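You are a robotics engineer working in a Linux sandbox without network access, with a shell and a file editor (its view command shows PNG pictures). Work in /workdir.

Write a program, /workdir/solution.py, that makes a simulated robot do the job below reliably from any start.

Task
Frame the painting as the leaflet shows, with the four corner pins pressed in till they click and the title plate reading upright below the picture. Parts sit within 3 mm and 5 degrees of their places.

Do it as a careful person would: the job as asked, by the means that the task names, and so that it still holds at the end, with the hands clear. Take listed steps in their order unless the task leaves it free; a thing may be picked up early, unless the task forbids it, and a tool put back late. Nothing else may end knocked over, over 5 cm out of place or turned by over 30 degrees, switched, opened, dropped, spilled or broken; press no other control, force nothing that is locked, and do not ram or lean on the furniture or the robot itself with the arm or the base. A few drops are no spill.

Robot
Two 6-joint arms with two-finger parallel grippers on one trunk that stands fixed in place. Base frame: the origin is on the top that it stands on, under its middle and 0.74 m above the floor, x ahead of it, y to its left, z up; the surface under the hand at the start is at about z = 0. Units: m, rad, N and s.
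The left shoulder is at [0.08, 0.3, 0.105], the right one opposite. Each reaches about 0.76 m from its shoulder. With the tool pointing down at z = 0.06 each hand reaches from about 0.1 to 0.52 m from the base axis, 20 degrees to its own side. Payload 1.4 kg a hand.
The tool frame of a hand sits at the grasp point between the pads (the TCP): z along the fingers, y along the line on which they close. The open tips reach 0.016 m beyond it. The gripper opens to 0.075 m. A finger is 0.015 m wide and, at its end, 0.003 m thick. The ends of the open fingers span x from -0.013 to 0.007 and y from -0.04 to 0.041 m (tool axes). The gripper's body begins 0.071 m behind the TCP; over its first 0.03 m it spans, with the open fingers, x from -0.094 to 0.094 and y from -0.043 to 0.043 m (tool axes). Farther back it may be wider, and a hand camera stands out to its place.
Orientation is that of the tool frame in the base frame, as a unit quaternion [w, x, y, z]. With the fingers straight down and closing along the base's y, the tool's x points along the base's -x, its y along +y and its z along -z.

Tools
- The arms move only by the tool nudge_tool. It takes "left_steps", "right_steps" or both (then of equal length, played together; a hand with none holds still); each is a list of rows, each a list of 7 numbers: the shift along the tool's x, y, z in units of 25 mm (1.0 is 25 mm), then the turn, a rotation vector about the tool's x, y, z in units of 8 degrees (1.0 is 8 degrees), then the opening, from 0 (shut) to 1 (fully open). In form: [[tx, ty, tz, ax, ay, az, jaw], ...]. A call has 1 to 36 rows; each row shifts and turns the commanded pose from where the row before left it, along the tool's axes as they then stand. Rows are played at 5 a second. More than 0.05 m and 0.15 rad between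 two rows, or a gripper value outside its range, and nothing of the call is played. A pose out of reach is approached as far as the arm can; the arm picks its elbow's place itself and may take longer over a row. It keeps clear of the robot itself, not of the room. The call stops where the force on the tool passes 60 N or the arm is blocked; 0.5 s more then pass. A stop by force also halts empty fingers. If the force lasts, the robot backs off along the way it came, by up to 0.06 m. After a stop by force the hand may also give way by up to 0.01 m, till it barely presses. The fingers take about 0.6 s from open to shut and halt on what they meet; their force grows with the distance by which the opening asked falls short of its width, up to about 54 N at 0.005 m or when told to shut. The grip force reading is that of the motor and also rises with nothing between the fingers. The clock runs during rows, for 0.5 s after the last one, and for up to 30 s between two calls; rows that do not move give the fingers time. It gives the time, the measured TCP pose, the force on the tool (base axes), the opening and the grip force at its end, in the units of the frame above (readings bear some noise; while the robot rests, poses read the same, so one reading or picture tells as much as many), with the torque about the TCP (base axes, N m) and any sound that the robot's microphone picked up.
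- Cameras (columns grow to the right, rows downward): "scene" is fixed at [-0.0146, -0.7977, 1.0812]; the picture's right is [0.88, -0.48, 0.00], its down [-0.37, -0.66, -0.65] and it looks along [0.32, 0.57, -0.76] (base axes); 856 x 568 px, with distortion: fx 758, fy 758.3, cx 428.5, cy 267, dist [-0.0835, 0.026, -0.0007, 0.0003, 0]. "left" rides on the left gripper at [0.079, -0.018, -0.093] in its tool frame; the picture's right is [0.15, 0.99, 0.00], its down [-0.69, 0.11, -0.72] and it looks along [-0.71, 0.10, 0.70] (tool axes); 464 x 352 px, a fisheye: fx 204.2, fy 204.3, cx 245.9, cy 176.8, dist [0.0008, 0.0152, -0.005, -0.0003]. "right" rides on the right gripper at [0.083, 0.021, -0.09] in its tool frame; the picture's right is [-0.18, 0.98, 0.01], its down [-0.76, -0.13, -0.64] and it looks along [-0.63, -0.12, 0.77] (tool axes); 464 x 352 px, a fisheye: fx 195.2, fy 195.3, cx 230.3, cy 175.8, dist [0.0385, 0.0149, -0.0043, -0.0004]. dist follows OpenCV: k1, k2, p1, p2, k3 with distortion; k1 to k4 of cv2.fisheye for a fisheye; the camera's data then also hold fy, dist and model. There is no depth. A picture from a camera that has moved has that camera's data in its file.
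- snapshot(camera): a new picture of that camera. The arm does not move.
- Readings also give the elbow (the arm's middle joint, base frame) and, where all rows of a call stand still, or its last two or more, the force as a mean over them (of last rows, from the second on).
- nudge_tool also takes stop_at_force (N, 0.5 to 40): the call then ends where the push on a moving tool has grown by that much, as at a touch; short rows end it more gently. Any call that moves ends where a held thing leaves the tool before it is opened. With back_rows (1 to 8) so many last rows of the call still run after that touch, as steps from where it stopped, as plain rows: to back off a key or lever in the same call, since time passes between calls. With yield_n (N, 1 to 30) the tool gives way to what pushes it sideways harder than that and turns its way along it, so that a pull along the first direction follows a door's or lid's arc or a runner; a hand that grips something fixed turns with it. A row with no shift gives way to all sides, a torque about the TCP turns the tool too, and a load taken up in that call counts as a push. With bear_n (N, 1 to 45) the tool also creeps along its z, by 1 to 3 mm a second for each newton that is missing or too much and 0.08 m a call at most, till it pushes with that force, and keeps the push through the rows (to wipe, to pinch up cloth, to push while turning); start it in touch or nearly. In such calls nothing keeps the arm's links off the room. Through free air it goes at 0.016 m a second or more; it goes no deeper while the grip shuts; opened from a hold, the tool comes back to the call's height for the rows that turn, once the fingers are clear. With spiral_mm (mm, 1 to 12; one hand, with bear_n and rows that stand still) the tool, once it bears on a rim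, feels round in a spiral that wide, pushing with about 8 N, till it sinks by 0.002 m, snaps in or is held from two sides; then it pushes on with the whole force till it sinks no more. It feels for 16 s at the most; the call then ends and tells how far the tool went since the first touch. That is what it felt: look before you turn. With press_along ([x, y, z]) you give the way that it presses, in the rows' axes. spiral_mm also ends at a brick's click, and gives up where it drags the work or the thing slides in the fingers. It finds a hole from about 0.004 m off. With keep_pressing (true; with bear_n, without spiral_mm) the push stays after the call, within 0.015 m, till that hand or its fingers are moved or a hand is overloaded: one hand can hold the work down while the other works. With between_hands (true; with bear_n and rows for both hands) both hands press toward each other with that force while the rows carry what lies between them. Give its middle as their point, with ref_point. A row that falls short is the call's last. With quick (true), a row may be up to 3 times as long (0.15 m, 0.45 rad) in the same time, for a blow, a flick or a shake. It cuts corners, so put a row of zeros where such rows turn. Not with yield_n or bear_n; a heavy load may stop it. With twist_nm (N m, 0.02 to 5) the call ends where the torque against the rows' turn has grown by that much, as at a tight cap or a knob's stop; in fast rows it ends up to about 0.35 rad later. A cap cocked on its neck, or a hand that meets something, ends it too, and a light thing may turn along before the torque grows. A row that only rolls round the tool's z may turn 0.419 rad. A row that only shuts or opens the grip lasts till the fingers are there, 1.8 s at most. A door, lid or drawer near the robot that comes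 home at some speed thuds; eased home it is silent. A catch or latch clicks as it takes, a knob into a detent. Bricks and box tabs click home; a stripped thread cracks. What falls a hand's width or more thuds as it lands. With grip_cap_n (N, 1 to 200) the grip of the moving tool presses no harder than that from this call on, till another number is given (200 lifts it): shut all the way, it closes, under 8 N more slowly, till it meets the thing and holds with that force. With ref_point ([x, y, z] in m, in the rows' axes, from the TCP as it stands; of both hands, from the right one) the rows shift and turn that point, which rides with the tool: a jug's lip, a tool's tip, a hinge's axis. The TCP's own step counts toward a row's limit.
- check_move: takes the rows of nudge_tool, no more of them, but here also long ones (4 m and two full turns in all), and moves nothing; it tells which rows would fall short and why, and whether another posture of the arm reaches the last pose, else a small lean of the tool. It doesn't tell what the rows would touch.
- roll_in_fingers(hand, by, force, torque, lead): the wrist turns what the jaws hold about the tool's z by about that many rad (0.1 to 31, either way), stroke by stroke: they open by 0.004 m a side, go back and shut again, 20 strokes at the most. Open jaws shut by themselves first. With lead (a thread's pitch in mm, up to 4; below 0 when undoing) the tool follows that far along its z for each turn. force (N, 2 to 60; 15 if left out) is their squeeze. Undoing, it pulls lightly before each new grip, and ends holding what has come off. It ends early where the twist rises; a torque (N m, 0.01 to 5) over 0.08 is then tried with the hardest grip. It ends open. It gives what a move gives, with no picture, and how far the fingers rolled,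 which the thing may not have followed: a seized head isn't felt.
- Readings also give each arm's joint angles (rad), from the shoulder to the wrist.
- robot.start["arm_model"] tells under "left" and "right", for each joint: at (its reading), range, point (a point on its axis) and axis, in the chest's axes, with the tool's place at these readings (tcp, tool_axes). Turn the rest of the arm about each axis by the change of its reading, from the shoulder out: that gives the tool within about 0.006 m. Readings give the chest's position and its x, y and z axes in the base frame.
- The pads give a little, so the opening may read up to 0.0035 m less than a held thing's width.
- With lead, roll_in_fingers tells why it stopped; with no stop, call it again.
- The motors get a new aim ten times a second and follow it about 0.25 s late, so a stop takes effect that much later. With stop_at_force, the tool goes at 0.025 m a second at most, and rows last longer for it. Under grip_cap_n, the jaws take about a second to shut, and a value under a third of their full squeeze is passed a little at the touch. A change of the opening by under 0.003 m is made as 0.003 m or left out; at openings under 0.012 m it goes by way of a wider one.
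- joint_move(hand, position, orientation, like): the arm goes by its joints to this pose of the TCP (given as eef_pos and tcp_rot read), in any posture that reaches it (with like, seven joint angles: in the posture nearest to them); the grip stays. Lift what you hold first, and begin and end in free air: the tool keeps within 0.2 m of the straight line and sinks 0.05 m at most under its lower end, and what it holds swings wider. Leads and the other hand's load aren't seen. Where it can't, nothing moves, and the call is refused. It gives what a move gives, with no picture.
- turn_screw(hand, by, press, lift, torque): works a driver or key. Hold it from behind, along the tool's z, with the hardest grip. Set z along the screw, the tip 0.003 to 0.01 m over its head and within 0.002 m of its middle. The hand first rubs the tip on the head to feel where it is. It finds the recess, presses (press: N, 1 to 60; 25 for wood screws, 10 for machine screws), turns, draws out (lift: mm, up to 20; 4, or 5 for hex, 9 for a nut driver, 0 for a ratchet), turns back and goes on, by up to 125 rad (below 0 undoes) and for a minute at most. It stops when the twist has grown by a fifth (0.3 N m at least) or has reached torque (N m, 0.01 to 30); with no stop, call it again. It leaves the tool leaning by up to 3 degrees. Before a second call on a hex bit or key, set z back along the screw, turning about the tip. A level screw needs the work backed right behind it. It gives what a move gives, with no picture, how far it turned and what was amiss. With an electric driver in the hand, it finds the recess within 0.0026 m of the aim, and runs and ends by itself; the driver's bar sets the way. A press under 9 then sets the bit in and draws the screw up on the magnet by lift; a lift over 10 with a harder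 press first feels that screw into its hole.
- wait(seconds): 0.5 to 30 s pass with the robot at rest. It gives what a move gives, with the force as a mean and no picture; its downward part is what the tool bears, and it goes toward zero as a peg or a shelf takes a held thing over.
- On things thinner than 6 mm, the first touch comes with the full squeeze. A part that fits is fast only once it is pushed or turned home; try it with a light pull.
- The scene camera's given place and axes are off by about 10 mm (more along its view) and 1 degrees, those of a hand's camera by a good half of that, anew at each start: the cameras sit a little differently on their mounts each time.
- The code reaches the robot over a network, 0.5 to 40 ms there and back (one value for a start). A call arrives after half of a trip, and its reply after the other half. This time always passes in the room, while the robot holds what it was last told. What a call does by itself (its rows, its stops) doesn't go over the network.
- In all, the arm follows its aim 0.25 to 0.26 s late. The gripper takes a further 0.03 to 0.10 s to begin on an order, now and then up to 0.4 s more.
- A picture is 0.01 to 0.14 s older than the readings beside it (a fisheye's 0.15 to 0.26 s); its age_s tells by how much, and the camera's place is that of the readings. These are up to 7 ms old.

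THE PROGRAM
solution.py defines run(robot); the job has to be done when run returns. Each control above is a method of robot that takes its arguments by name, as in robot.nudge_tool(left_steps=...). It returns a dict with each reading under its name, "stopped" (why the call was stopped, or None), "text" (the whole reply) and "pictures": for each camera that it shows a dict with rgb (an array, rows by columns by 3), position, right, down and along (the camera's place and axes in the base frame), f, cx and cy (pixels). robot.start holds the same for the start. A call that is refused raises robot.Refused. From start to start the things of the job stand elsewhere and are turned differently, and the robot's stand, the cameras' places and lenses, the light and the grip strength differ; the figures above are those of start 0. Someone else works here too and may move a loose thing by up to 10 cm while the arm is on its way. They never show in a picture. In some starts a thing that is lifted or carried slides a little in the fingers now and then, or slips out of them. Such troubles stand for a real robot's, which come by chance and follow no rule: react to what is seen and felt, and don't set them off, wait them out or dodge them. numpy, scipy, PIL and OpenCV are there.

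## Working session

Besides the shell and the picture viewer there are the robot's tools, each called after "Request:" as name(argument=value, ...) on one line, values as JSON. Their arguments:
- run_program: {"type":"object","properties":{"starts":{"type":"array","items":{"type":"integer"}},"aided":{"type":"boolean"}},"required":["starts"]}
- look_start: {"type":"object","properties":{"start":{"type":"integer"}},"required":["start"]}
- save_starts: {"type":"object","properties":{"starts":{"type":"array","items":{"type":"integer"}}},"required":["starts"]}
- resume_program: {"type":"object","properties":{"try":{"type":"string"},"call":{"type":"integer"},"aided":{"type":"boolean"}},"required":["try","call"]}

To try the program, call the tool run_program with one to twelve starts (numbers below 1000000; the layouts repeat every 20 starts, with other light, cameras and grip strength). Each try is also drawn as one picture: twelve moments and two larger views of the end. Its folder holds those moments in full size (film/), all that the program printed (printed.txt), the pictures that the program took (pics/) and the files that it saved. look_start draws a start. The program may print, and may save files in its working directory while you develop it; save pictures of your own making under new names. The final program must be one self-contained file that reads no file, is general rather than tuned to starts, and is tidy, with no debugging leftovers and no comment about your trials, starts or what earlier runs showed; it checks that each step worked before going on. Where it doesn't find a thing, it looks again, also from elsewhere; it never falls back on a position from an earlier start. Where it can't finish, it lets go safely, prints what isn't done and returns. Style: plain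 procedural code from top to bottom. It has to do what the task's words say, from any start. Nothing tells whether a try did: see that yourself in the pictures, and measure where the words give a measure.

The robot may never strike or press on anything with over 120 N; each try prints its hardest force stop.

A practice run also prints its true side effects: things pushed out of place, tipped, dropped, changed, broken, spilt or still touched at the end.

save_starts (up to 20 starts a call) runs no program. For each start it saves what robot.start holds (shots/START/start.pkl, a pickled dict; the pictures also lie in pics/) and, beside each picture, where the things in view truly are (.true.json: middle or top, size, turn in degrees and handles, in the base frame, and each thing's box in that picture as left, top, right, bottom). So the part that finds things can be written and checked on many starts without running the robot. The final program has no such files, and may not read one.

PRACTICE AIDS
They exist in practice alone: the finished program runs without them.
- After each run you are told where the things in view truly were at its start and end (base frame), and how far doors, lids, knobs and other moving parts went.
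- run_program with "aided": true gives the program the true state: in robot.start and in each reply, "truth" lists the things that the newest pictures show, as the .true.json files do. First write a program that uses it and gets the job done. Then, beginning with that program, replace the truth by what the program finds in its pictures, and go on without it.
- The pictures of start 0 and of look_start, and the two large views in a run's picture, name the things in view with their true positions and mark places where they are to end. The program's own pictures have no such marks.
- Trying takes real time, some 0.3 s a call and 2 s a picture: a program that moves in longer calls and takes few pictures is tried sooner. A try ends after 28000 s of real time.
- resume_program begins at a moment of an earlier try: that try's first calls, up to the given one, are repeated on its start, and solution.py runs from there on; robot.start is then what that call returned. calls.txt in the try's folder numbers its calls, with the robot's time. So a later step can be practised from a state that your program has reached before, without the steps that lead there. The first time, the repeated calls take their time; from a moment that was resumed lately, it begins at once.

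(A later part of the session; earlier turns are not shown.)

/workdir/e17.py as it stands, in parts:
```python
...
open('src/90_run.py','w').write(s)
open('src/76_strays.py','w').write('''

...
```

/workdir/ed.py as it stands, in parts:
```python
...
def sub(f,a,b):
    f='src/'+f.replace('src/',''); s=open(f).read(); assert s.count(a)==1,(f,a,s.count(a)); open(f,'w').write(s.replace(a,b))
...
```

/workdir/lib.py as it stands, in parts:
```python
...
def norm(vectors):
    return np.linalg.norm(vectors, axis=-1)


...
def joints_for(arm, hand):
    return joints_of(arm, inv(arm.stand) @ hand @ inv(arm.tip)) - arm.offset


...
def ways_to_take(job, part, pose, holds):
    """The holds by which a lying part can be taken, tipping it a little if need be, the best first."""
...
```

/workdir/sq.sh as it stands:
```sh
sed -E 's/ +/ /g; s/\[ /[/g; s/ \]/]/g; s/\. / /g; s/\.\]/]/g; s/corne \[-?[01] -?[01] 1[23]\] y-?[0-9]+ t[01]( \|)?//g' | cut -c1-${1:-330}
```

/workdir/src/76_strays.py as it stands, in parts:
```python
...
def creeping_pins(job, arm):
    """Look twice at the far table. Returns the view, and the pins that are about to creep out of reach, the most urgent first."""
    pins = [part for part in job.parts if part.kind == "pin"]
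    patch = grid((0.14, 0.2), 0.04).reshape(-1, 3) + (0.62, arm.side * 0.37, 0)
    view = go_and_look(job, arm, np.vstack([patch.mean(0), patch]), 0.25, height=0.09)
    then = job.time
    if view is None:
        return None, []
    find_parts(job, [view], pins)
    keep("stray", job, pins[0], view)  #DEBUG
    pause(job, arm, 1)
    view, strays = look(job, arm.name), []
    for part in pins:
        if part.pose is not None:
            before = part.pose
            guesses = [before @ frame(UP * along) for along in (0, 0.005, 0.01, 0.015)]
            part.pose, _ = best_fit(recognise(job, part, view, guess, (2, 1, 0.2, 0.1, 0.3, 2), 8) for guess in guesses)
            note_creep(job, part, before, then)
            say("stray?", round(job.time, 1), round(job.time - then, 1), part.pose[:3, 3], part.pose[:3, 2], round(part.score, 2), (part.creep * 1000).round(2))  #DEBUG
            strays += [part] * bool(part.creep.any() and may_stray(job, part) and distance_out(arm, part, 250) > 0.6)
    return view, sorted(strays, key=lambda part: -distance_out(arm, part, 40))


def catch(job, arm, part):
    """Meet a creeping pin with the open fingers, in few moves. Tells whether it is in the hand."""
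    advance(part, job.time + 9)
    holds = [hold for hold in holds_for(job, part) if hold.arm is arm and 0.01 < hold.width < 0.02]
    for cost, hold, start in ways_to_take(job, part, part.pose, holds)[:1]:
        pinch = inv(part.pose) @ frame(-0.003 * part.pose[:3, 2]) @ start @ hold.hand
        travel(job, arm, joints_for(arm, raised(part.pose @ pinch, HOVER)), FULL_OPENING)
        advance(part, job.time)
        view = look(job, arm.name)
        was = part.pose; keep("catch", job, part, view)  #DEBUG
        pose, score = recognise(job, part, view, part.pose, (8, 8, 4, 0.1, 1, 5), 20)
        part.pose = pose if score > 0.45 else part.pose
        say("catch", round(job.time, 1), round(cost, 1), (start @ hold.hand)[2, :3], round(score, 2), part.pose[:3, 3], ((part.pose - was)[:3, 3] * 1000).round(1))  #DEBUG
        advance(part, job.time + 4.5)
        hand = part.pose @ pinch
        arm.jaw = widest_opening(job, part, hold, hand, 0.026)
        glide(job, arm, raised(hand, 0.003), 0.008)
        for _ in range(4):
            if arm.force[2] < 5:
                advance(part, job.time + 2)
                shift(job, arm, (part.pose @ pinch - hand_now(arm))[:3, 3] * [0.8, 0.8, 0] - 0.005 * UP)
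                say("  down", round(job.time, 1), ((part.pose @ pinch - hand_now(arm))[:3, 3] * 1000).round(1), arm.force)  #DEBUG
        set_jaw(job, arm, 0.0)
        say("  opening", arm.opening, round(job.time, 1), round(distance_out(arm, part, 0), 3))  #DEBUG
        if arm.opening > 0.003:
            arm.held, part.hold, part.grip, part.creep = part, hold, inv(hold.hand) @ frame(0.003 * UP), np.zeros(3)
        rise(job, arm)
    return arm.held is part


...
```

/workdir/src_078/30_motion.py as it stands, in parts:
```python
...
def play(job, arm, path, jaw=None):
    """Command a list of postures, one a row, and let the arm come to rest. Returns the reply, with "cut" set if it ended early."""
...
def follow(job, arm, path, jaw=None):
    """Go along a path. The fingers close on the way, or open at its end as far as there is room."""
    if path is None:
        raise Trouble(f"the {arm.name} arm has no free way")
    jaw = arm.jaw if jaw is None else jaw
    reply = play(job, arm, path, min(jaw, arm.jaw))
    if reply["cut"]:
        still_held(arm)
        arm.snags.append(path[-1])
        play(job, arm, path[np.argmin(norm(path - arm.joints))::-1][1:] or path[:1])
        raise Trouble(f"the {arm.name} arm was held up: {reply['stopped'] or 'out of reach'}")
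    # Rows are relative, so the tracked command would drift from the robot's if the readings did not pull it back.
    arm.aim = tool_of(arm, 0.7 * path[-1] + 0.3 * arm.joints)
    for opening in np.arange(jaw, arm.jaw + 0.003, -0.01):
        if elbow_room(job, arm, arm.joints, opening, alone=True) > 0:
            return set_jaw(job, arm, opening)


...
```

Request:
run_program(starts=[406,6,66,206,226,16,216,36])

```text
start 406: the program ran to its end; ended at 64 s after 30 calls; force stops 0; side effects: none; picture: runs/082_start406/film.png
truly, at the start (base frame, m): drilled frame rail middle [0.353, 0.298, 0.004], turned 5.0 degrees; long frame rail middle [0.376, 0.23, 0.004], turned -168.0 degrees; short frame rail middle [0.309, -0.257, 0.004], turned 1.0 degrees; short frame rail middle [0.276, -0.416, 0.004], turned -113.0 degrees; title plate middle [0.297, 0.347, 0.004], turned 167.0 degrees; corner pin middle [0.591, -0.433, 0.0], turned -79.0 degrees; corner pin middle [0.662, -0.359, 0.0], turned -3.0 degrees; corner pin middle [0.439, -0.304, 0.004], turned 69.0 degrees; corner pin middle [0.38, -0.319, 0.004], turned 96.0 degrees; mounted painting middle [0.394, -0.005, 0.002], turned -84.0 degrees; framing board middle [0.394, -0.005, 0.008], turned -84.0 degrees; framing leaflet middle [0.657, 0.023, 0.119], turned -84.0 degrees
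truly, at the end (base frame, m): drilled frame rail middle [0.353, 0.298, 0.004], turned 5.0 degrees; long frame rail middle [0.376, 0.23, 0.004], turned -168.0 degrees; short frame rail middle [0.309, -0.257, 0.004], turned 1.0 degrees; short frame rail middle [0.276, -0.416, 0.004], turned -113.0 degrees; title plate middle [0.297, 0.347, 0.004], turned 167.0 degrees; corner pin middle [0.503, -0.269, 0.003], turned 3.0 degrees; corner pin middle [0.769, -0.185, 0.0], turned -2.0 degrees; corner pin middle [0.435, -0.332, 0.003], turned -18.0 degrees; corner pin middle [0.398, -0.336, 0.003], turned 18.0 degrees; framing board middle [0.394, -0.005, 0.008], turned -84.0 degrees; mounted painting middle [0.394, -0.005, 0.002], turned -84.0 degrees; framing leaflet middle [0.657, 0.023, 0.119], turned -84.0 degrees

start 6: the program ran to its end; ended at 23 s after 9 calls; force stops 0; side effects: none; picture: runs/082_start6/film.png
truly, at the start (base frame, m): drilled frame rail middle [0.353, 0.298, 0.004], turned 5.0 degrees; long frame rail middle [0.376, 0.23, 0.004], turned -168.0 degrees; short frame rail middle [0.309, -0.257, 0.004], turned 1.0 degrees; short frame rail middle [0.276, -0.416, 0.004], turned -113.0 degrees; title plate middle [0.297, 0.347, 0.004], turned 167.0 degrees; corner pin middle [0.572, -0.485, 0.0], turned -83.0 degrees; corner pin middle [0.633, -0.388, 0.0], turned 170.0 degrees; corner pin middle [0.444, -0.306, 0.004], turned -18.0 degrees; corner pin middle [0.382, -0.318, 0.003], turned 18.0 degrees; mounted painting middle [0.394, -0.005, 0.002], turned -84.0 degrees; framing board middle [0.394, -0.005, 0.008], turned -84.0 degrees; framing leaflet middle [0.657, 0.023, 0.119], turned -84.0 degrees
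truly, at the end (base frame, m): drilled frame rail middle [0.353, 0.298, 0.004], turned 5.0 degrees; long frame rail middle [0.376, 0.23, 0.004], turned -168.0 degrees; short frame rail middle [0.309, -0.257, 0.004], turned 1.0 degrees; short frame rail middle [0.276, -0.416, 0.004], turned -113.0 degrees; title plate middle [0.297, 0.347, 0.004], turned 167.0 degrees; corner pin middle [0.572, -0.485, 0.0], turned -83.0 degrees; corner pin middle [0.633, -0.388, 0.0], turned 170.0 degrees; corner pin middle [0.444, -0.306, 0.004], turned -18.0 degrees; corner pin middle [0.382, -0.318, 0.003], turned 18.0 degrees; mounted painting middle [0.394, -0.005, 0.002], turned -84.0 degrees; framing board middle [0.394, -0.005, 0.008], turned -84.0 degrees; framing leaflet middle [0.657, 0.023, 0.119], turned -84.0 degrees

start 66: the program ran to its end; ended at 18 s after 9 calls; force stops 0; side effects: none; picture: runs/082_start66/film.png
truly, at the start (base frame, m): drilled frame rail middle [0.353, 0.298, 0.004], turned 5.0 degrees; long frame rail middle [0.376, 0.23, 0.004], turned -168.0 degrees; short frame rail middle [0.309, -0.257, 0.004], turned 1.0 degrees; short frame rail middle [0.276, -0.416, 0.004], turned -113.0 degrees; title plate middle [0.297, 0.347, 0.004], turned 167.0 degrees; corner pin middle [0.57, -0.47, 0.0], turned -83.0 degrees; corner pin middle [0.632, -0.389, 0.0], turned 169.0 degrees; corner pin middle [0.441, -0.304, 0.003], turned -18.0 degrees; corner pin middle [0.382, -0.318, 0.003], turned 18.0 degrees; mounted painting middle [0.394, -0.005, 0.002], turned -84.0 degrees; framing board middle [0.394, -0.005, 0.008], turned -84.0 degrees; framing leaflet middle [0.657, 0.023, 0.119], turned -84.0 degrees
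truly, at the end (base frame, m): drilled frame rail middle [0.353, 0.298, 0.004], turned 5.0 degrees; long frame rail middle [0.376, 0.23, 0.004], turned -168.0 degrees; short frame rail middle [0.309, -0.257, 0.004], turned 1.0 degrees; short frame rail middle [0.276, -0.416, 0.004], turned -113.0 degrees; title plate middle [0.297, 0.347, 0.004], turned 167.0 degrees; corner pin middle [0.57, -0.47, 0.0], turned -83.0 degrees; corner pin middle [0.632, -0.389, 0.0], turned 169.0 degrees; corner pin middle [0.441, -0.304, 0.003], turned -18.0 degrees; corner pin middle [0.382, -0.318, 0.003], turned 18.0 degrees; mounted painting middle [0.394, -0.005, 0.002], turned -84.0 degrees; framing board middle [0.394, -0.005, 0.008], turned -84.0 degrees; framing leaflet middle [0.657, 0.023, 0.119], turned -84.0 degrees

start 206: the program ran to its end; ended at 109 s after 41 calls; force stops 0; side effects: none; picture: runs/082_start206/film.png
truly, at the start (base frame, m): drilled frame rail middle [0.353, 0.298, 0.004], turned 5.0 degrees; long frame rail middle [0.376, 0.23, 0.004], turned -168.0 degrees; short frame rail middle [0.309, -0.257, 0.004], turned 1.0 degrees; short frame rail middle [0.276, -0.416, 0.004], turned -113.0 degrees; title plate middle [0.297, 0.347, 0.004], turned 167.0 degrees; corner pin middle [0.582, -0.474, 0.0], turned -82.0 degrees; corner pin middle [0.623, -0.385, 0.0], turned 170.0 degrees; corner pin middle [0.441, -0.304, 0.003], turned -18.0 degrees; corner pin middle [0.38, -0.32, 0.004], turned -163.0 degrees; mounted painting middle [0.394, -0.005, 0.002], turned -84.0 degrees; framing board middle [0.394, -0.005, 0.008], turned -84.0 degrees; framing leaflet middle [0.657, 0.023, 0.119], turned -84.0 degrees
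truly, at the end (base frame, m): drilled frame rail middle [0.353, 0.298, 0.004], turned 5.0 degrees; long frame rail middle [0.376, 0.23, 0.004], turned -168.0 degrees; short frame rail middle [0.309, -0.257, 0.004], turned 1.0 degrees; short frame rail middle [0.276, -0.416, 0.004], turned -113.0 degrees; title plate middle [0.297, 0.347, 0.004], turned 167.0 degrees; corner pin middle [0.404, -0.194, 0.004], turned -93.0 degrees; corner pin middle [0.623, -0.385, 0.0], turned 170.0 degrees; corner pin middle [0.441, -0.304, 0.003], turned -18.0 degrees; corner pin middle [0.381, -0.322, 0.004], turned -162.0 degrees; framing board middle [0.394, -0.005, 0.008], turned -84.0 degrees; mounted painting middle [0.394, -0.005, 0.002], turned -84.0 degrees

start 226: the program ran to its end; ended at 23 s after 9 calls; force stops 0; side effects: none; picture: runs/082_start226/film.png
truly, at the start (base frame, m): drilled frame rail middle [0.353, 0.298, 0.004], turned 5.0 degrees; long frame rail middle [0.376, 0.23, 0.004], turned -168.0 degrees; short frame rail middle [0.309, -0.257, 0.004], turned 1.0 degrees; short frame rail middle [0.276, -0.416, 0.004], turned -113.0 degrees; title plate middle [0.297, 0.347, 0.004], turned 167.0 degrees; corner pin middle [0.57, -0.474, 0.0], turned -83.0 degrees; corner pin middle [0.629, -0.386, 0.0], turned 174.0 degrees; corner pin middle [0.441, -0.304, 0.003], turned -18.0 degrees; corner pin middle [0.382, -0.318, 0.003], turned 18.0 degrees; mounted painting middle [0.394, -0.005, 0.002], turned -84.0 degrees; framing board middle [0.394, -0.005, 0.008], turned -84.0 degrees; framing leaflet middle [0.657, 0.023, 0.119], turned -84.0 degrees
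truly, at the end (base frame, m): drilled frame rail middle [0.353, 0.298, 0.004], turned 5.0 degrees; long frame rail middle [0.376, 0.23, 0.004], turned -168.0 degrees; short frame rail middle [0.309, -0.257, 0.004], turned 1.0 degrees; short frame rail middle [0.276, -0.416, 0.004], turned -113.0 degrees; title plate middle [0.297, 0.347, 0.004], turned 167.0 degrees; corner pin middle [0.57, -0.474, 0.0], turned -83.0 degrees; corner pin middle [0.629, -0.386, 0.0], turned 174.0 degrees; corner pin middle [0.441, -0.304, 0.003], turned -18.0 degrees; corner pin middle [0.382, -0.318, 0.003], turned 18.0 degrees; mounted painting middle [0.394, -0.005, 0.002], turned -84.0 degrees; framing board middle [0.394, -0.005, 0.008], turned -84.0 degrees; framing leaflet middle [0.657, 0.023, 0.119], turned -84.0 degrees

start 16: the program ran to its end; ended at 17 s after 9 calls; force stops 0; side effects: none; picture: runs/082_start16/film.png
truly, at the start (base frame, m): drilled frame rail middle [0.476, 0.31, 0.006], turned 180.0 degrees; long frame rail middle [0.375, 0.231, 0.006], turned -178.0 degrees; short frame rail middle [0.396, -0.248, 0.006], turned -180.0 degrees; short frame rail middle [0.442, -0.318, 0.006], turned 3.0 degrees; title plate middle [0.343, 0.361, 0.008], turned 147.0 degrees; corner pin middle [0.276, -0.328, 0.005], turned -36.0 degrees; corner pin middle [0.531, -0.186, 0.006], turned -75.0 degrees; corner pin middle [0.645, -0.4, 0.002], turned -170.0 degrees; corner pin middle [0.318, -0.438, 0.005], turned -17.0 degrees; framing board middle [0.407, -0.017, 0.01], turned -85.0 degrees; mounted painting middle [0.407, -0.017, 0.004], turned -85.0 degrees; framing leaflet middle [0.67, 0.004, 0.119], turned -85.0 degrees
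truly, at the end (base frame, m): drilled frame rail middle [0.476, 0.31, 0.006], turned 180.0 degrees; long frame rail middle [0.375, 0.231, 0.006], turned -178.0 degrees; short frame rail middle [0.396, -0.248, 0.006], turned -180.0 degrees; short frame rail middle [0.442, -0.318, 0.006], turned 3.0 degrees; title plate middle [0.343, 0.361, 0.008], turned 147.0 degrees; corner pin middle [0.276, -0.328, 0.005], turned -36.0 degrees; corner pin middle [0.531, -0.186, 0.006], turned -75.0 degrees; corner pin middle [0.645, -0.401, 0.002], turned -170.0 degrees; corner pin middle [0.318, -0.438, 0.005], turned -17.0 degrees; mounted painting middle [0.407, -0.017, 0.004], turned -85.0 degrees; framing board middle [0.407, -0.017, 0.01], turned -85.0 degrees; framing leaflet middle [0.67, 0.004, 0.119], turned -85.0 degrees

start 216: the program ran to its end; ended at 17 s after 9 calls; force stops 0; side effects: none; picture: runs/082_start216/film.png
truly, at the start (base frame, m): drilled frame rail middle [0.476, 0.31, 0.006], turned 180.0 degrees; long frame rail middle [0.375, 0.231, 0.006], turned -178.0 degrees; short frame rail middle [0.396, -0.248, 0.006], turned -180.0 degrees; short frame rail middle [0.442, -0.318, 0.006], turned 3.0 degrees; title plate middle [0.344, 0.361, 0.008], turned 148.0 degrees; corner pin middle [0.276, -0.328, 0.005], turned -36.0 degrees; corner pin middle [0.528, -0.179, 0.006], turned 106.0 degrees; corner pin middle [0.633, -0.394, 0.002], turned -170.0 degrees; corner pin middle [0.318, -0.438, 0.005], turned -17.0 degrees; framing board middle [0.407, -0.017, 0.01], turned -85.0 degrees; mounted painting middle [0.407, -0.017, 0.004], turned -85.0 degrees; framing leaflet middle [0.67, 0.004, 0.119], turned -85.0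 degrees
truly, at the end (base frame, m): drilled frame rail middle [0.476, 0.31, 0.006], turned 180.0 degrees; long frame rail middle [0.375, 0.231, 0.006], turned -178.0 degrees; short frame rail middle [0.396, -0.248, 0.006], turned -180.0 degrees; short frame rail middle [0.442, -0.318, 0.006], turned 3.0 degrees; title plate middle [0.344, 0.361, 0.008], turned 148.0 degrees; corner pin middle [0.276, -0.328, 0.005], turned -36.0 degrees; corner pin middle [0.528, -0.179, 0.006], turned 106.0 degrees; corner pin middle [0.633, -0.394, 0.002], turned -170.0 degrees; corner pin middle [0.318, -0.438, 0.005], turned -17.0 degrees; mounted painting middle [0.407, -0.017, 0.004], turned -85.0 degrees; framing board middle [0.407, -0.017, 0.01], turned -85.0 degrees; framing leaflet middle [0.67, 0.004, 0.119], turned -85.0 degrees

start 36: the program ran to its end; ended at 63 s after 29 calls; force stops 0; side effects: none; picture: runs/082_start36/film.png
truly, at the start (base frame, m): drilled frame rail middle [0.476, 0.31, 0.006], turned 180.0 degrees; long frame rail middle [0.375, 0.231, 0.006], turned -178.0 degrees; short frame rail middle [0.396, -0.248, 0.006], turned -180.0 degrees; short frame rail middle [0.442, -0.318, 0.006], turned 3.0 degrees; title plate middle [0.343, 0.361, 0.008], turned 147.0 degrees; corner pin middle [0.276, -0.328, 0.005], turned -36.0 degrees; corner pin middle [0.529, -0.183, 0.005], turned 106.0 degrees; corner pin middle [0.661, -0.389, 0.002], turned 12.0 degrees; corner pin middle [0.318, -0.438, 0.005], turned -17.0 degrees; framing board middle [0.407, -0.017, 0.01], turned -85.0 degrees; mounted painting middle [0.407, -0.017, 0.004], turned -85.0 degrees; framing leaflet middle [0.67, 0.004, 0.119], turned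 -85.0 degrees
truly, at the end (base frame, m): drilled frame rail middle [0.476, 0.31, 0.006], turned 180.0 degrees; long frame rail middle [0.375, 0.231, 0.006], turned -178.0 degrees; short frame rail middle [0.396, -0.248, 0.006], turned -180.0 degrees; short frame rail middle [0.442, -0.318, 0.006], turned 3.0 degrees; title plate middle [0.343, 0.361, 0.008], turned 147.0 degrees; corner pin middle [0.276, -0.328, 0.005], turned -36.0 degrees; corner pin middle [0.428, -0.549, 0.002], turned 160.0 degrees; corner pin middle [0.661, -0.389, 0.002], turned 12.0 degrees; corner pin middle [0.318, -0.438, 0.006], turned -17.0 degrees
```

```bash
cd /workdir && for s in 406 6 206 36 216; do echo "--- $s"; cut -c1-200 runs/082_start$s/out.txt; done
```

```text
--- 406
calibrated 2 0.9718 [0.3 0.5 0.2 0.2 0.9 0.3] [False, True]
t 9.1
stray? 21.9 5.2 [ 0.6599 -0.4233  0.0014] [ 0.9858  0.1676 -0.001 ] 0.91 [3.02 0.51 0.  ]
stray? 21.9 5.2 [ 0.6642 -0.2916  0.0015] [0.0497 0.9988 0.0001] 0.9 [0.15 3.07 0.  ]
stray? 21.9 5.2 [ 0.381  -0.328   0.0053] [ 0.3137 -0.9495  0.0007] 0.89 [ 0. -0.  0.]
stray? 21.9 5.2 [ 0.4368 -0.3125  0.0053] [-0.3048 -0.9524  0.0035] 0.89 [-0. -0. -0.]
catch 29.3 8.7 [-0.7064  0.     -0.7078] 0.82 [ 0.6831 -0.4171  0.0039] [0.8 2.4 2.5]
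  down 32.5 [-2.3  0.7  0.8] [ 1.18 -1.05  1.56]
  down 33.7 [-0.4  0.5  4.7] [ 1.46 -0.87  3.81]
  down 34.8 [0.4 1.  5.1] [-11.23   1.63   5.1 ]
  opening 0.0148 36.1 0.652
  bare (31.0, array([ 0.5022, -0.2608,  0.0053]), array([-0.0422,  0.9991,  0.    ]))
  in hand 0.45 [-3.1  -0.37 -0.91] [0.   0.01 0.02] 0.0148
  creep [ 0.  -0.5  0.1] 4.3 3
=== MARK strays call 30 t 64.2 real 78 cpu 11
--- 6
calibrated 2 0.9779 [0.2 0.7 0.2 0.2 0.3 0.1] [False, False]
t 8.9
stray? 22.9 5.6 [ 0.6339 -0.3864  0.0032] [ 0.1327  0.9911 -0.0037] 0.91 [-0. -0. -0.]
stray? 22.9 5.6 [ 0.5773 -0.4893  0.0033] [ 0.9937  0.112  -0.004 ] 0.9 [0. 0. 0.]
stray? 22.9 5.6 [ 0.3801 -0.3256  0.0071] [ 0.2683 -0.9633 -0.0001] 0.87 [ 0. -0.  0.]
stray? 22.9 5.6 [ 0.4398 -0.3137  0.007 ] [-0.3156 -0.9489  0.0028] 0.83 [0. 0. 0.]
=== MARK strays call 9 t 22.9 real 29 cpu 8
--- 206
calibrated 2 0.9758 [0.1 0.1 0.2 0.2 0.3 0.2] [False, False]
t 9.6
stray? 22.1 4.6 [ 0.6299 -0.4613  0.0001] [0.9867 0.1628 0.0002] 0.88 [1.26 0.21 0.  ]
stray? 22.1 4.6 [ 0.6286 -0.3712  0.0002] [0.1524 0.9883 0.0011] 0.88 [0. 0. 0.]
stray? 22.1 4.6 [ 0.3814 -0.3175  0.004 ] [ 0.3094 -0.9509  0.0007] 0.78 [-0.  0. -0.]
stray? 22.1 4.6 [ 0.4401 -0.3013  0.004 ] [-0.2969 -0.9549  0.0014] 0.74 [0. 0. 0.]
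catch 29.7 5.1 [-0.7072  0.     -0.707 ] 0.81 [ 0.6379 -0.4622 -0.0009] [-1.5 -2.4 -1. ]
  down 32.8 [-0.6 -0.8  1.4] [-0.79 -0.23  4.63]
  down 34.0 [0.2 1.  1.9] [-4.02  0.5   9.31]
  opening 0.0144 35.3 0.606
  bare None
   ? ok  in hand 0.32 [15.9  -0.17  0.6 ] [  0.02 -21.57   0.14] 0.0744
   ? ok  not at its place corner pin 0.0
=== MARK strays call 41 t 109.2 real 108 cpu 25
--- 36
calibrated 2 0.989 [0.1 0.2 0.  0.  0.2 0.1] [False, True]
t 7.1
stray? 20.2 5.3 [ 0.2793 -0.3328  0.0076] [-0.6551 -0.7556 -0.0004] 0.91 [0. 0. 0.]
stray? 20.2 5.3 [ 0.6636 -0.3965  0.0035] [ 0.1749 -0.9846  0.0015] 0.9 [ 0. -0.  0.]
stray? 20.2 5.3 [ 0.5382 -0.1856  0.0074] [0.922  0.3871 0.0022] 0.75 [0.48 0.2  0.  ]
catch 28.2 1.9 [-0.3111  0.     -0.9504] 0.88 [ 0.5347 -0.1798  0.0067] [-7.2  4.2 -0.7]
  down 31.4 [1.5 0.7 2.7] [-6.27 -2.    0.02]
  down 32.5 [1.8 0.7 3.6] [-7.41 -1.71  6.48]
  opening 0.0153 34.0 0.492
  bare (9.6, array([ 0.4272, -0.5451,  0.0035]), array([0.3339, 0.9426, 0.    ]))
  in hand 0.75 [-1.61  0.13 -0.2 ] [ 0.01 -0.27  0.12] 0.0153
  creep [ 0.1  0.  -0.4] 4.4 3
=== MARK strays call 29 t 63.1 real 68 cpu 11
--- 216
calibrated 2 0.9846 [0.2 0.3 0.2 0.1 0.3 0.2] [False, True]
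t 7.6
stray? 16.8 5.1 [ 0.5314 -0.1814  0.0066] [ 0.952  0.306 -0.003] 0.91 [-0. -0. -0.]
stray? 16.8 5.1 [ 0.6321 -0.4007  0.003 ] [-0.0026 -1.      0.0001] 0.9 [-0. -0. -0.]
=== MARK strays call 9 t 16.8 real 21 cpu 7
```

```bash
cd /workdir && grep -n "^def " src/40_vision.py src/50_painting.py src/58_parts.py | cut -c1-140; sed -n '/^def vantage/,$p' src/50_painting.py src/58_parts.py src/40_vision.py | head -70
```

```text
src/40_vision.py:3:def make_view(job, name, picture):
src/40_vision.py:23:def hand_solids(opening):
src/40_vision.py:32:def blot(clear, picture, pose, solids):
src/40_vision.py:41:def hand_mask(arm, picture, opening):
src/40_vision.py:49:def look(job, name):
src/40_vision.py:53:def from_above(eye, target):
src/40_vision.py:57:def unblocked(eye, points, balls):
src/40_vision.py:64:def go_and_look(job, arm, points, distance, liking=from_above, height=0.06, farthest=1.5):
src/40_vision.py:93:def pixels(view, points):
src/40_vision.py:97:def sample(image, at):
src/40_vision.py:106:def in_sight(view, points):
src/40_vision.py:110:def on_plane(view, at, pose):
src/40_vision.py:117:def grid(half, cell):
src/40_vision.py:123:def blur(image, sigma):
src/40_vision.py:127:def hues(log):
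src/40_vision.py:132:def warmth(log):
src/40_vision.py:136:def brass(log):
src/40_vision.py:142:def solve(residuals, count, steps=6):
src/40_vision.py:162:def edge(a, b, across, kind, spacing=0.004):
src/40_vision.py:169:def rim(centre, radius, kind=BRIGHTER, count=16):
src/40_vision.py:175:def edge_strength(before, middle, after, level, kind):
src/40_vision.py:192:def edges_in(view, pose, outline):
src/40_vision.py:203:def trace(view, pose, outline, reach):
src/40_vision.py:217:def search(dice, views, pose, outline_for, leeway, rounds):
src/40_vision.py:235:def fit(views, pose, outline_for, leeway, reaches, expected=None):
src/50_painting.py:7:def canvas_outline(scale, kind):
src/50_painting.py:22:def spot_painting(view, guess, scale, span, turns):
src/50_painting.py:42:def painting_by_edges(job, view, guess):
src/50_painting.py:50:def find_painting(job):
src/50_painting.py:65:def detail(grey):
src/50_painting.py:71:def grey(view):
src/50_painting.py:75:def learn_canvas(job, views):
src/50_painting.py:91:def follow_spots(job, view, levels):
src/50_painting.py:111:def anchor(job, view):
src/50_painting.py:132:def follow_painting(job, view):
src/58_parts.py:7:def make_part(name, kind):
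src/58_parts.py:28:def turned(profile):
src/58_parts.py:34:def rail_edges(kind):
src/58_parts.py:54:def hidden(eye, points, boxes):
src/58_parts.py:61:def hidden_by(obstacles, eye, points):
src/58_parts.py:65:def rail_outline(part, eye, by_colour):
src/58_parts.py:77:def silhouette(solids, eye, kind):
src/58_parts.py:100:def outline_of(job, part, local, by_colour, pose=None):
src/58_parts.py:119:def length_axis(part, pose):
src/58_parts.py:123:def level_frame(part, pose):
src/58_parts.py:129:def best_fit(fits):
src/58_parts.py:134:def locate(job, part, views, guess, pivot, leeway, rounds=5):
```

```bash
cd /workdir && sed -n 64,92p src/40_vision.py; sed -n 3,25p src/55_calibrate.py; cat runs/082_start406/calls.txt | cut -c1-150 | head -32
```

```text
def go_and_look(job, arm, points, distance, liking=from_above, height=0.06, farthest=1.5):
    """Bring a hand's camera to where it sees the points well, the first one above all. Returns a view or None."""
    picture = arm.lens
    blank = SimpleNamespace(picture=picture, clear=cv2.erode(hand_mask(arm, picture, FULL_OPENING), np.ones((21, 21)), borderValue=0))
    bearing = math.atan2(*(points[0] - arm.base)[1::-1])
    mate, options = other(job, arm), []
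    theirs = np.vstack([link_balls(mate, mate.joints), moved(hand_now(mate), hand_shape(mate, mate.opening))])
    for lean, side, roll, x, y, away in job.dice.uniform([-0.5, -1, -2, -0.7, -0.8, 0.9], [1.1, 1, 2, 0.7, 0.1, farthest], (1800, 6)):
        hand = flat(*points[0], bearing) @ turn(y=-lean) @ turn(x=side) @ turn(z=roll) @ DOWN
        hand = hand @ frame(-put(arm.mount, unit(np.array([x, y, 1])) * distance * away))
        joints = joints_for(arm, hand)
        if slack(arm, joints) > 0.08:
            blank.pose = hand @ arm.mount
            cost = 0.4 * away + 0.03 * np.abs(joints - arm.joints).max()
            seen = in_sight(blank, points) & unblocked(blank.pose[:3, 3], points, theirs)
            options.append((2 * seen.mean() + liking(blank.pose[:3, 3], points[0]) - cost, joints, hand))
    shape, things, ways = hand_shape(arm, FULL_OPENING), clutter(job), 0
    for _, joints, hand in sorted(options, key=lambda option: -option[0]):
        balls = moved(hand, shape)
        if gap(balls, floors(job)) > height and gap(balls, things) > 0.02 and elbow_room(job, arm, joints, FULL_OPENING) > 0.025:
            path, ways = find_way(job, arm, joints), ways + 1
            if path is not None:
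                follow(job, arm, path, FULL_OPENING)
                return look(job, arm.name)
            if ways == 3:
                break
    return None


def study_postures(job, arm, picture, count):
    """Postures, as unlike each other as may be, from which the hand's camera sees most of the canvas."""
    rng = np.random.default_rng(0)
    border = put(job.painting, canvas_outline(job.scale, WARMER)(UP)[:, :3])
    blank = SimpleNamespace(picture=picture, clear=cv2.erode(hand_mask(arm, picture, FULL_OPENING), np.ones((21, 21)), borderValue=0))
    options = []
    for _ in range(500 + 200 * count):
        place = job.painting[:3, 3] + rng.uniform([-0.15, -0.35, 0.08], [0.1, 0.35, 0.17])
        bearing = math.atan2(*(place - arm.base)[1::-1])
        lean, side, roll = rng.uniform([-0.15, -0.5, -0.16 * count], [0.6, 0.5, 0.16 * count])
        hand = flat(*place, bearing) @ turn(y=-lean) @ turn(x=side) @ turn(z=roll) @ DOWN
        joints = joints_for(arm, hand)
        if slack(arm, joints) > 0.08:
            blank.pose = hand @ arm.mount
            options.append((in_sight(blank, border).mean() - 1.5 * norm(blank.pose[:3, 3] - job.painting[:3, 3]), joints))
    options.sort(key=lambda option: -option[0])
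    options = np.array([joints for _, joints in options[:70] if elbow_room(job, arm, joints, FULL_OPENING) > 0.04])
    chosen = [options[0]]
    while len(chosen) < count:
        chosen.append(options[cdist(options * [2, 2, 1, 2, 2, 1], np.multiply(chosen, [2, 2, 1, 2, 2, 1])).min(1).argmax()])
    return sorted(chosen, key=lambda joints: joints[5])


1 0.1 s snapshot
2 5.4 s nudge_tool
3 5.4 s snapshot
4 9.1 s nudge_tool
5 9.2 s snapshot
6 16.7 s nudge_tool
7 16.7 s snapshot
8 21.9 s nudge_tool
9 21.9 s snapshot
10 29.3 s nudge_tool
11 29.3 s snapshot
12 31.3 s nudge_tool
13 32.5 s nudge_tool
14 33.7 s nudge_tool
15 34.8 s nudge_tool
16 36.1 s nudge_tool
17 38.8 s nudge_tool
18 43.7 s nudge_tool
19 48.5 s nudge_tool
20 48.5 s snapshot
21 50.1 s nudge_tool
22 51.6 s nudge_tool
23 53.0 s nudge_tool
24 54.1 s nudge_tool
25 56.8 s nudge_tool
26 58.4 s nudge_tool
27 59.9 s nudge_tool
28 59.9 s snapshot
29 64.2 s nudge_tool
30 64.2 s snapshot
```

View /workdir/runs/082_start406/film.png

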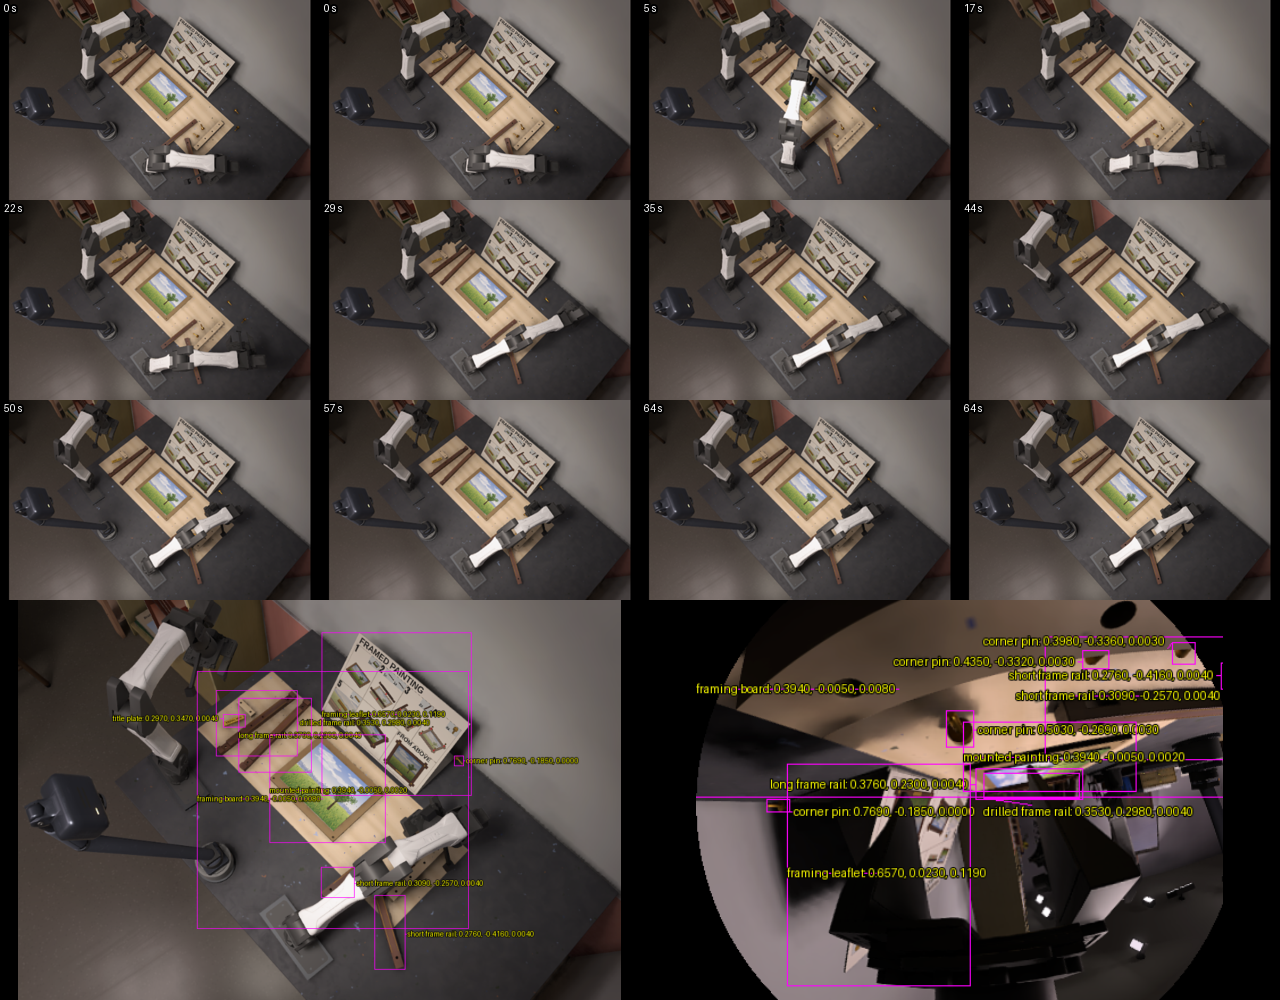

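```bash
cd /workdir && cat > e.py <<'EOF'
from ed import *
f="src/76_strays.py"
sub("src/30_motion.py","    jaw = arm.jaw if jaw is None else jaw\n    reply = play(job, arm, path, min","    jaw = arm.jaw if jaw is None or arm.held else jaw\n    reply = play(job, arm, path, min")
sub("src/30_motion.py",'"""Go along a path. The fingers close','"""Go along a path. Empty fingers close')
sub("src/40_vision.py","height=0.06, farthest=1.5):","height=0.06, farthest=1.5, haste=0.03):")
sub("src/40_vision.py","0.4 * away + 0.03 * np.abs","0.4 * away + haste * np.abs")
sub(f,"0.25, height=0.09)","0.25, height=0.09, haste=0.15)")
sub(f,"bool(part.creep.any() and may_stray","bool(norm(part.creep) > 0.0008 and may_stray")
sub(f,"""    for cost, hold, start in ways_to_take(job, part, part.pose, holds)[:1]:
""","""    ways = ways_to_take(job, part, part.pose, holds)
    for cost, hold, start in sorted(ways, key=lambda way: way[0] + np.abs(joints_for(arm, way[2] @ way[1].hand) - arm.joints).max())[:1]:
""")
EOF
python3 e.py && ./build.sh ex/common.py ex/full.py; cat ex/full.py; cat st.sh
```

```text
_make_job = make_job
JOB = []
def make_job(robot):
    JOB.append(_make_job(robot)); return JOB[0]
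def main(robot):
    whole(robot)
    truth(JOB[0], "END", ("rail", "pin", "plate"))
for d in runs/$1_start*; do echo "== ${d#runs/}"; grep -E "MARK|TROUBLE|! [0-9]+ .*(stopped|thud|reach)|Error" $d/out.txt | sed -E 's/^.*(! [0-9]+ )/\1/; s/=== MARK ([a-z_]{1,7})[a-z_]* call ([0-9]+) t ([0-9]+).*real ([0-9]+).*/\1@\2/; s/stopped in row [0-9]+ //; s/; the commanded.*//; s/TROUBLE (the|a) /T:/; s/\{\} //' | cut -c1-90 | uniq | tr '\n' ';'; echo; grep MARK $d/out.txt | tail -1 | sed 's/.* t /t /'; grep "T END" $d/out.txt | bash sq.sh 400 | sed 's/corne //g'; cat $d/printed.txt; done
```

Request:
run_program(starts=[206,416,26,502])

```text
start 206: the program ran to its end; ended at 2082 s after 965 calls; force stops 0; side effects: none; picture: runs/083_start206/film.png
truly, at the start (base frame, m): drilled frame rail middle [0.353, 0.298, 0.004], turned 5.0 degrees; long frame rail middle [0.376, 0.23, 0.004], turned -168.0 degrees; short frame rail middle [0.309, -0.257, 0.004], turned 1.0 degrees; short frame rail middle [0.276, -0.416, 0.004], turned -113.0 degrees; title plate middle [0.297, 0.347, 0.004], turned 167.0 degrees; corner pin middle [0.582, -0.474, 0.0], turned -82.0 degrees; corner pin middle [0.623, -0.385, 0.0], turned 170.0 degrees; corner pin middle [0.441, -0.304, 0.003], turned -18.0 degrees; corner pin middle [0.38, -0.32, 0.004], turned -163.0 degrees; mounted painting middle [0.394, -0.005, 0.002], turned -84.0 degrees; framing board middle [0.394, -0.005, 0.008], turned -84.0 degrees; framing leaflet middle [0.657, 0.023, 0.119], turned -84.0 degrees
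truly, at the end (base frame, m): drilled frame rail middle [0.295, -0.014, 0.013], turned -84.0 degrees; long frame rail middle [0.491, 0.006, 0.013], turned 96.0 degrees; short frame rail middle [0.406, -0.131, 0.013], turned 6.0 degrees; short frame rail middle [0.38, 0.123, 0.013], turned -174.0 degrees; title plate middle [0.295, -0.014, 0.022], turned -84.0 degrees; corner pin middle [0.281, 0.113, 0.016], turned -57.0 degrees; corner pin middle [0.308, -0.141, 0.016], turned 98.0 degrees; corner pin middle [0.504, -0.12, 0.016], turned -111.0 degrees; framing board middle [0.395, -0.005, 0.008], turned -84.0 degrees

start 416: the program ran to its end; ended at 1965 s after 910 calls; force stops 0; side effects: none; picture: runs/083_start416/film.png
truly, at the start (base frame, m): drilled frame rail middle [0.476, 0.31, 0.006], turned 180.0 degrees; long frame rail middle [0.375, 0.231, 0.006], turned -178.0 degrees; short frame rail middle [0.396, -0.248, 0.006], turned -180.0 degrees; short frame rail middle [0.442, -0.318, 0.006], turned 3.0 degrees; title plate middle [0.343, 0.361, 0.008], turned 148.0 degrees; corner pin middle [0.276, -0.328, 0.005], turned -36.0 degrees; corner pin middle [0.529, -0.183, 0.005], turned 106.0 degrees; corner pin middle [0.655, -0.403, 0.002], turned -170.0 degrees; corner pin middle [0.318, -0.438, 0.005], turned -17.0 degrees; framing board middle [0.407, -0.017, 0.01], turned -85.0 degrees; mounted painting middle [0.407, -0.017, 0.004], turned -85.0 degrees; framing leaflet middle [0.67, 0.004, 0.119], turned -85.0 degrees
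truly, at the end (base frame, m): drilled frame rail middle [0.308, -0.024, 0.015], turned 94.0 degrees; long frame rail middle [0.509, -0.008, 0.015], turned 94.0 degrees; short frame rail middle [0.418, -0.146, 0.015], turned -175.0 degrees; short frame rail middle [0.398, 0.114, 0.015], turned 5.0 degrees; title plate middle [0.308, -0.024, 0.024], turned -86.0 degrees; corner pin middle [0.297, 0.106, 0.018], turned 156.0 degrees; corner pin middle [0.498, 0.122, 0.018], turned 120.0 degrees; corner pin middle [0.318, -0.154, 0.018], turned 76.0 degrees; corner pin middle [0.518, -0.138, 0.018], turned -74.0 degrees; framing board middle [0.408, -0.017, 0.01], turned -85.0 degrees; mounted painting middle [0.408, -0.016, 0.004], turned -86.0 degrees

start 26: the program ran to its end; ended at 2038 s after 961 calls; force stops 0; side effects: none; picture: runs/083_start26/film.png
truly, at the start (base frame, m): drilled frame rail middle [0.353, 0.298, 0.004], turned 5.0 degrees; long frame rail middle [0.376, 0.23, 0.004], turned -168.0 degrees; short frame rail middle [0.309, -0.257, 0.004], turned 1.0 degrees; short frame rail middle [0.276, -0.416, 0.004], turned -113.0 degrees; title plate middle [0.297, 0.347, 0.004], turned 167.0 degrees; corner pin middle [0.596, -0.479, 0.0], turned -82.0 degrees; corner pin middle [0.625, -0.367, 0.0], turned 177.0 degrees; corner pin middle [0.441, -0.318, 0.004], turned -18.0 degrees; corner pin middle [0.391, -0.331, 0.004], turned 18.0 degrees; mounted painting middle [0.394, -0.005, 0.002], turned -84.0 degrees; framing board middle [0.394, -0.005, 0.008], turned -84.0 degrees; framing leaflet middle [0.657, 0.023, 0.119], turned -84.0 degrees
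truly, at the end (base frame, m): drilled frame rail middle [0.298, -0.014, 0.013], turned -84.0 degrees; long frame rail middle [0.495, 0.007, 0.013], turned 96.0 degrees; short frame rail middle [0.409, -0.131, 0.013], turned 6.0 degrees; short frame rail middle [0.383, 0.123, 0.013], turned -174.0 degrees; title plate middle [0.298, -0.014, 0.022], turned -84.0 degrees; corner pin middle [0.311, -0.141, 0.016], turned -13.0 degrees; corner pin middle [0.285, 0.113, 0.016], turned 107.0 degrees; corner pin middle [0.507, -0.121, 0.016], turned -73.0 degrees; corner pin middle [0.481, 0.133, 0.016], turned 92.0 degrees; framing board middle [0.395, -0.005, 0.008], turned -84.0 degrees

start 502: the program ran to its end; ended at 2084 s after 958 calls; force stops 0; side effects: none; picture: runs/083_start502/film.png
truly, at the start (base frame, m): drilled frame rail middle [0.421, 0.276, 0.012], turned 174.0 degrees; long frame rail middle [0.412, 0.228, 0.012], turned 170.0 degrees; short frame rail middle [0.232, -0.174, 0.012], turned -9.0 degrees; short frame rail middle [0.365, -0.277, 0.012], turned 175.0 degrees; title plate middle [0.316, 0.34, 0.011], turned -10.0 degrees; corner pin middle [0.22, -0.387, 0.011], turned 140.0 degrees; corner pin middle [0.42, -0.403, 0.011], turned -23.0 degrees; corner pin middle [0.445, -0.323, 0.011], turned 137.0 degrees; corner pin middle [0.235, -0.348, 0.011], turned 42.0 degrees; framing board middle [0.392, -0.001, 0.015], turned -96.0 degrees; mounted painting middle [0.392, -0.001, 0.009], turned -96.0 degrees; framing leaflet middle [0.66, -0.031, 0.122], turned -96.0 degrees
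truly, at the end (base frame, m): drilled frame rail middle [0.299, 0.015, 0.02], turned 83.0 degrees; long frame rail middle [0.487, -0.009, 0.02], turned 83.0 degrees; short frame rail middle [0.408, 0.125, 0.02], turned -7.0 degrees; short frame rail middle [0.379, -0.119, 0.02], turned 173.0 degrees; title plate middle [0.299, 0.014, 0.029], turned -97.0 degrees; corner pin middle [0.285, -0.108, 0.023], turned 34.0 degrees; corner pin middle [0.473, -0.13, 0.024], turned -18.0 degrees; corner pin middle [0.502, 0.114, 0.023], turned 5.0 degrees; corner pin middle [0.313, 0.136, 0.023], turned -93.0 degrees; framing board middle [0.393, -0.001, 0.015], turned -96.0 degrees
```

```bash
cd /workdir; bash st.sh 083 | cut -c1-900; for s in 206 416 26 502; do echo "--- $s"; sed -n '1,/MARK/p' runs/083_start$s/out.txt | grep -v "down" | cut -c1-160; done
```

```text
== 083_start206
calibra@84;survey@105;tidy_up@148;sort_lo@153;! 173 (left hand): the held thing left the tool;T:long rail slipped out of the fingers;build_f@175;build_f@416;set_pin@548;set_pin@655;set_pin@757;set_pin@880;set_pla@962;withdra@965;
t 2082.3 real 2393 cpu 223
== 083_start26
calibra@88;survey@110;tidy_up@160;sort_lo@165;T:short rail does not drop into the notches;build_f@371;build_f@536;set_pin@612;set_pin@713;set_pin@810;set_pin@896;set_pla@958;withdra@961;
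t 2038.5 real 2210 cpu 223
== 083_start416
calibra@72;survey@93;tidy_up@152;sort_lo@157;build_f@427;set_pin@503;set_pin@650;set_pin@724;set_pin@812;set_pla@907;withdra@910;
t 1964.8 real 2052 cpu 213
== 083_start502
calibra@51;survey@72;tidy_up@133;sort_lo@138;build_f@418;set_pin@480;set_pin@573;set_pin@641;set_pin@726;set_pla@955;withdra@958;
t 2084.4 real 2959 cpu 255
--- 206
calibrated 2 0.9763 [0.1 0.1 0.2 0.2 0.1 0.2] [False, False]
t 9.5
stray? 19.1 5.1 [ 0.6124 -0.4673 -0.0001] [ 0.985   0.1723 -0.0039] 0.88 [2.   0.35 0.  ]
stray? 19.1 5.1 [ 0.6135 -0.3796 -0.0001] [ 0.1139  0.9935 -0.0002] 0.86 [0. 0. 0.]
catch 23.1 4.0 [-0.5846 -0.     -0.8113] 0.84 [ 0.6226 -0.4658  0.0007] [2.2 0.2 0.9]
  opening 0.0146 27.6 0.594
  bare None
   ? ok  in hand 0.59 [1.1  0.07 0.27] [ 0.01 -0.08  0.03] 0.0146
   ? ok  creep [-0.2 -0.3  0.2] 4.4 3
calibrated 20 0.9671 [0.4 0.6 0.6 0.4 0.5 0.6] [True, True]
=== MARK calibrate call 84 t 192.7 real 191 cpu 43
--- 416
calibrated 2 0.9856 [0.2 0.6 0.4 0.1 0.6 0.1] [False, True]
t 8.5
stray? 19.0 5.1 [ 0.6538 -0.4362  0.0045] [ 0.063  -0.998  -0.0004] 0.88 [ 0.09 -1.35  0.  ]
stray? 19.0 5.1 [ 0.5289 -0.187   0.008 ] [ 0.957   0.2901 -0.0017] 0.86 [-0. -0. -0.]
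catch 24.2 7.1 [ 0.1351 -0.5    -0.8554] 0.91 [ 0.661  -0.447   0.0037] [ 6.8 -3.7 -0.8]
  opening 0.0152 29.7 0.621
  bare (8.2, array([ 0.5181, -0.5087,  0.0041]), array([0.0631, 0.998 , 0.    ]))
  in hand 0.88 [-4.3  -0.16 -0.62] [-0.   -0.57  0.08] 0.0155
  creep [0.3 7.5 0. ] 4.6 10
calibrated 20 0.986 [0.6 0.5 0.5 0.6 0.6 0.6] [True, True]
=== MARK calibrate call 72 t 152.8 real 149 cpu 26
--- 26
calibrated 2 0.9807 [0.2 0.2 0.4 0.4 0.6 0.1] [False, False]
t 9.3
stray? 18.6 4.9 [ 0.6275 -0.3207 -0.0007] [ 0.0744  0.9972 -0.0005] 0.9 [0.16 2.08 0.  ]
stray? 18.6 4.9 [ 0.6589 -0.4627 -0.0006] [ 0.9821  0.1886 -0.0008] 0.89 [2.91 0.56 0.  ]
stray? 18.6 4.9 [ 0.4293 -0.3353  0.0028] [-0.2857 -0.9583 -0.0025] 0.88 [-0. -0. -0.]
catch 23.0 9.3 [-0.6824 -0.2588 -0.6836] 0.87 [ 0.6744 -0.4647  0.0029] [ 2.6 -4.5  3.5]
  opening 0.0152 27.4 0.646
  bare (13.9, array([ 0.4811, -0.2972,  0.0029]), array([ 0.1487, -0.9889,  0.    ]))
  in hand 0.59 [0.49 0.06 0.19] [-0.    0.27 -0.  ] 0.0152
  creep [ 1.  -7.8 -0.8] 4.6 20
catch 61.9 6.9 [-0.0005  0.5    -0.866 ] 0.91 [ 0.6363 -0.2473  0.0002] [  2.1 -16.7   0.9]
  opening 0.0152 66.3 0.58
  bare (6.6, array([ 0.562 , -0.4664, -0.001 ]), array([-0.0868,  0.9962,  0.    ]))
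  in hand -0.0 [-0.68 -0.09 -0.1 ] [ 0.    0.59 -0.01] 0.0152
  creep [ 0.6  9.1 -0.2] 4.6 11
calibrated 20 0.9687 [0.4 0.7 0.6 0.5 0.4 0.8] [True, True]
=== MARK calibrate call 88 t 183.7 real 216 cpu 30
--- 502
calibrated 2 0.9407 [0.2 0.1 0.2 0.2 0.6 0.5] [False, False]
t 8.7
calibrated 20 0.9288 [0.4 0.7 0.5 0.5 0.5 0.6] [True, True]
=== MARK calibrate call 51 t 104.7 real 95 cpu 22
```

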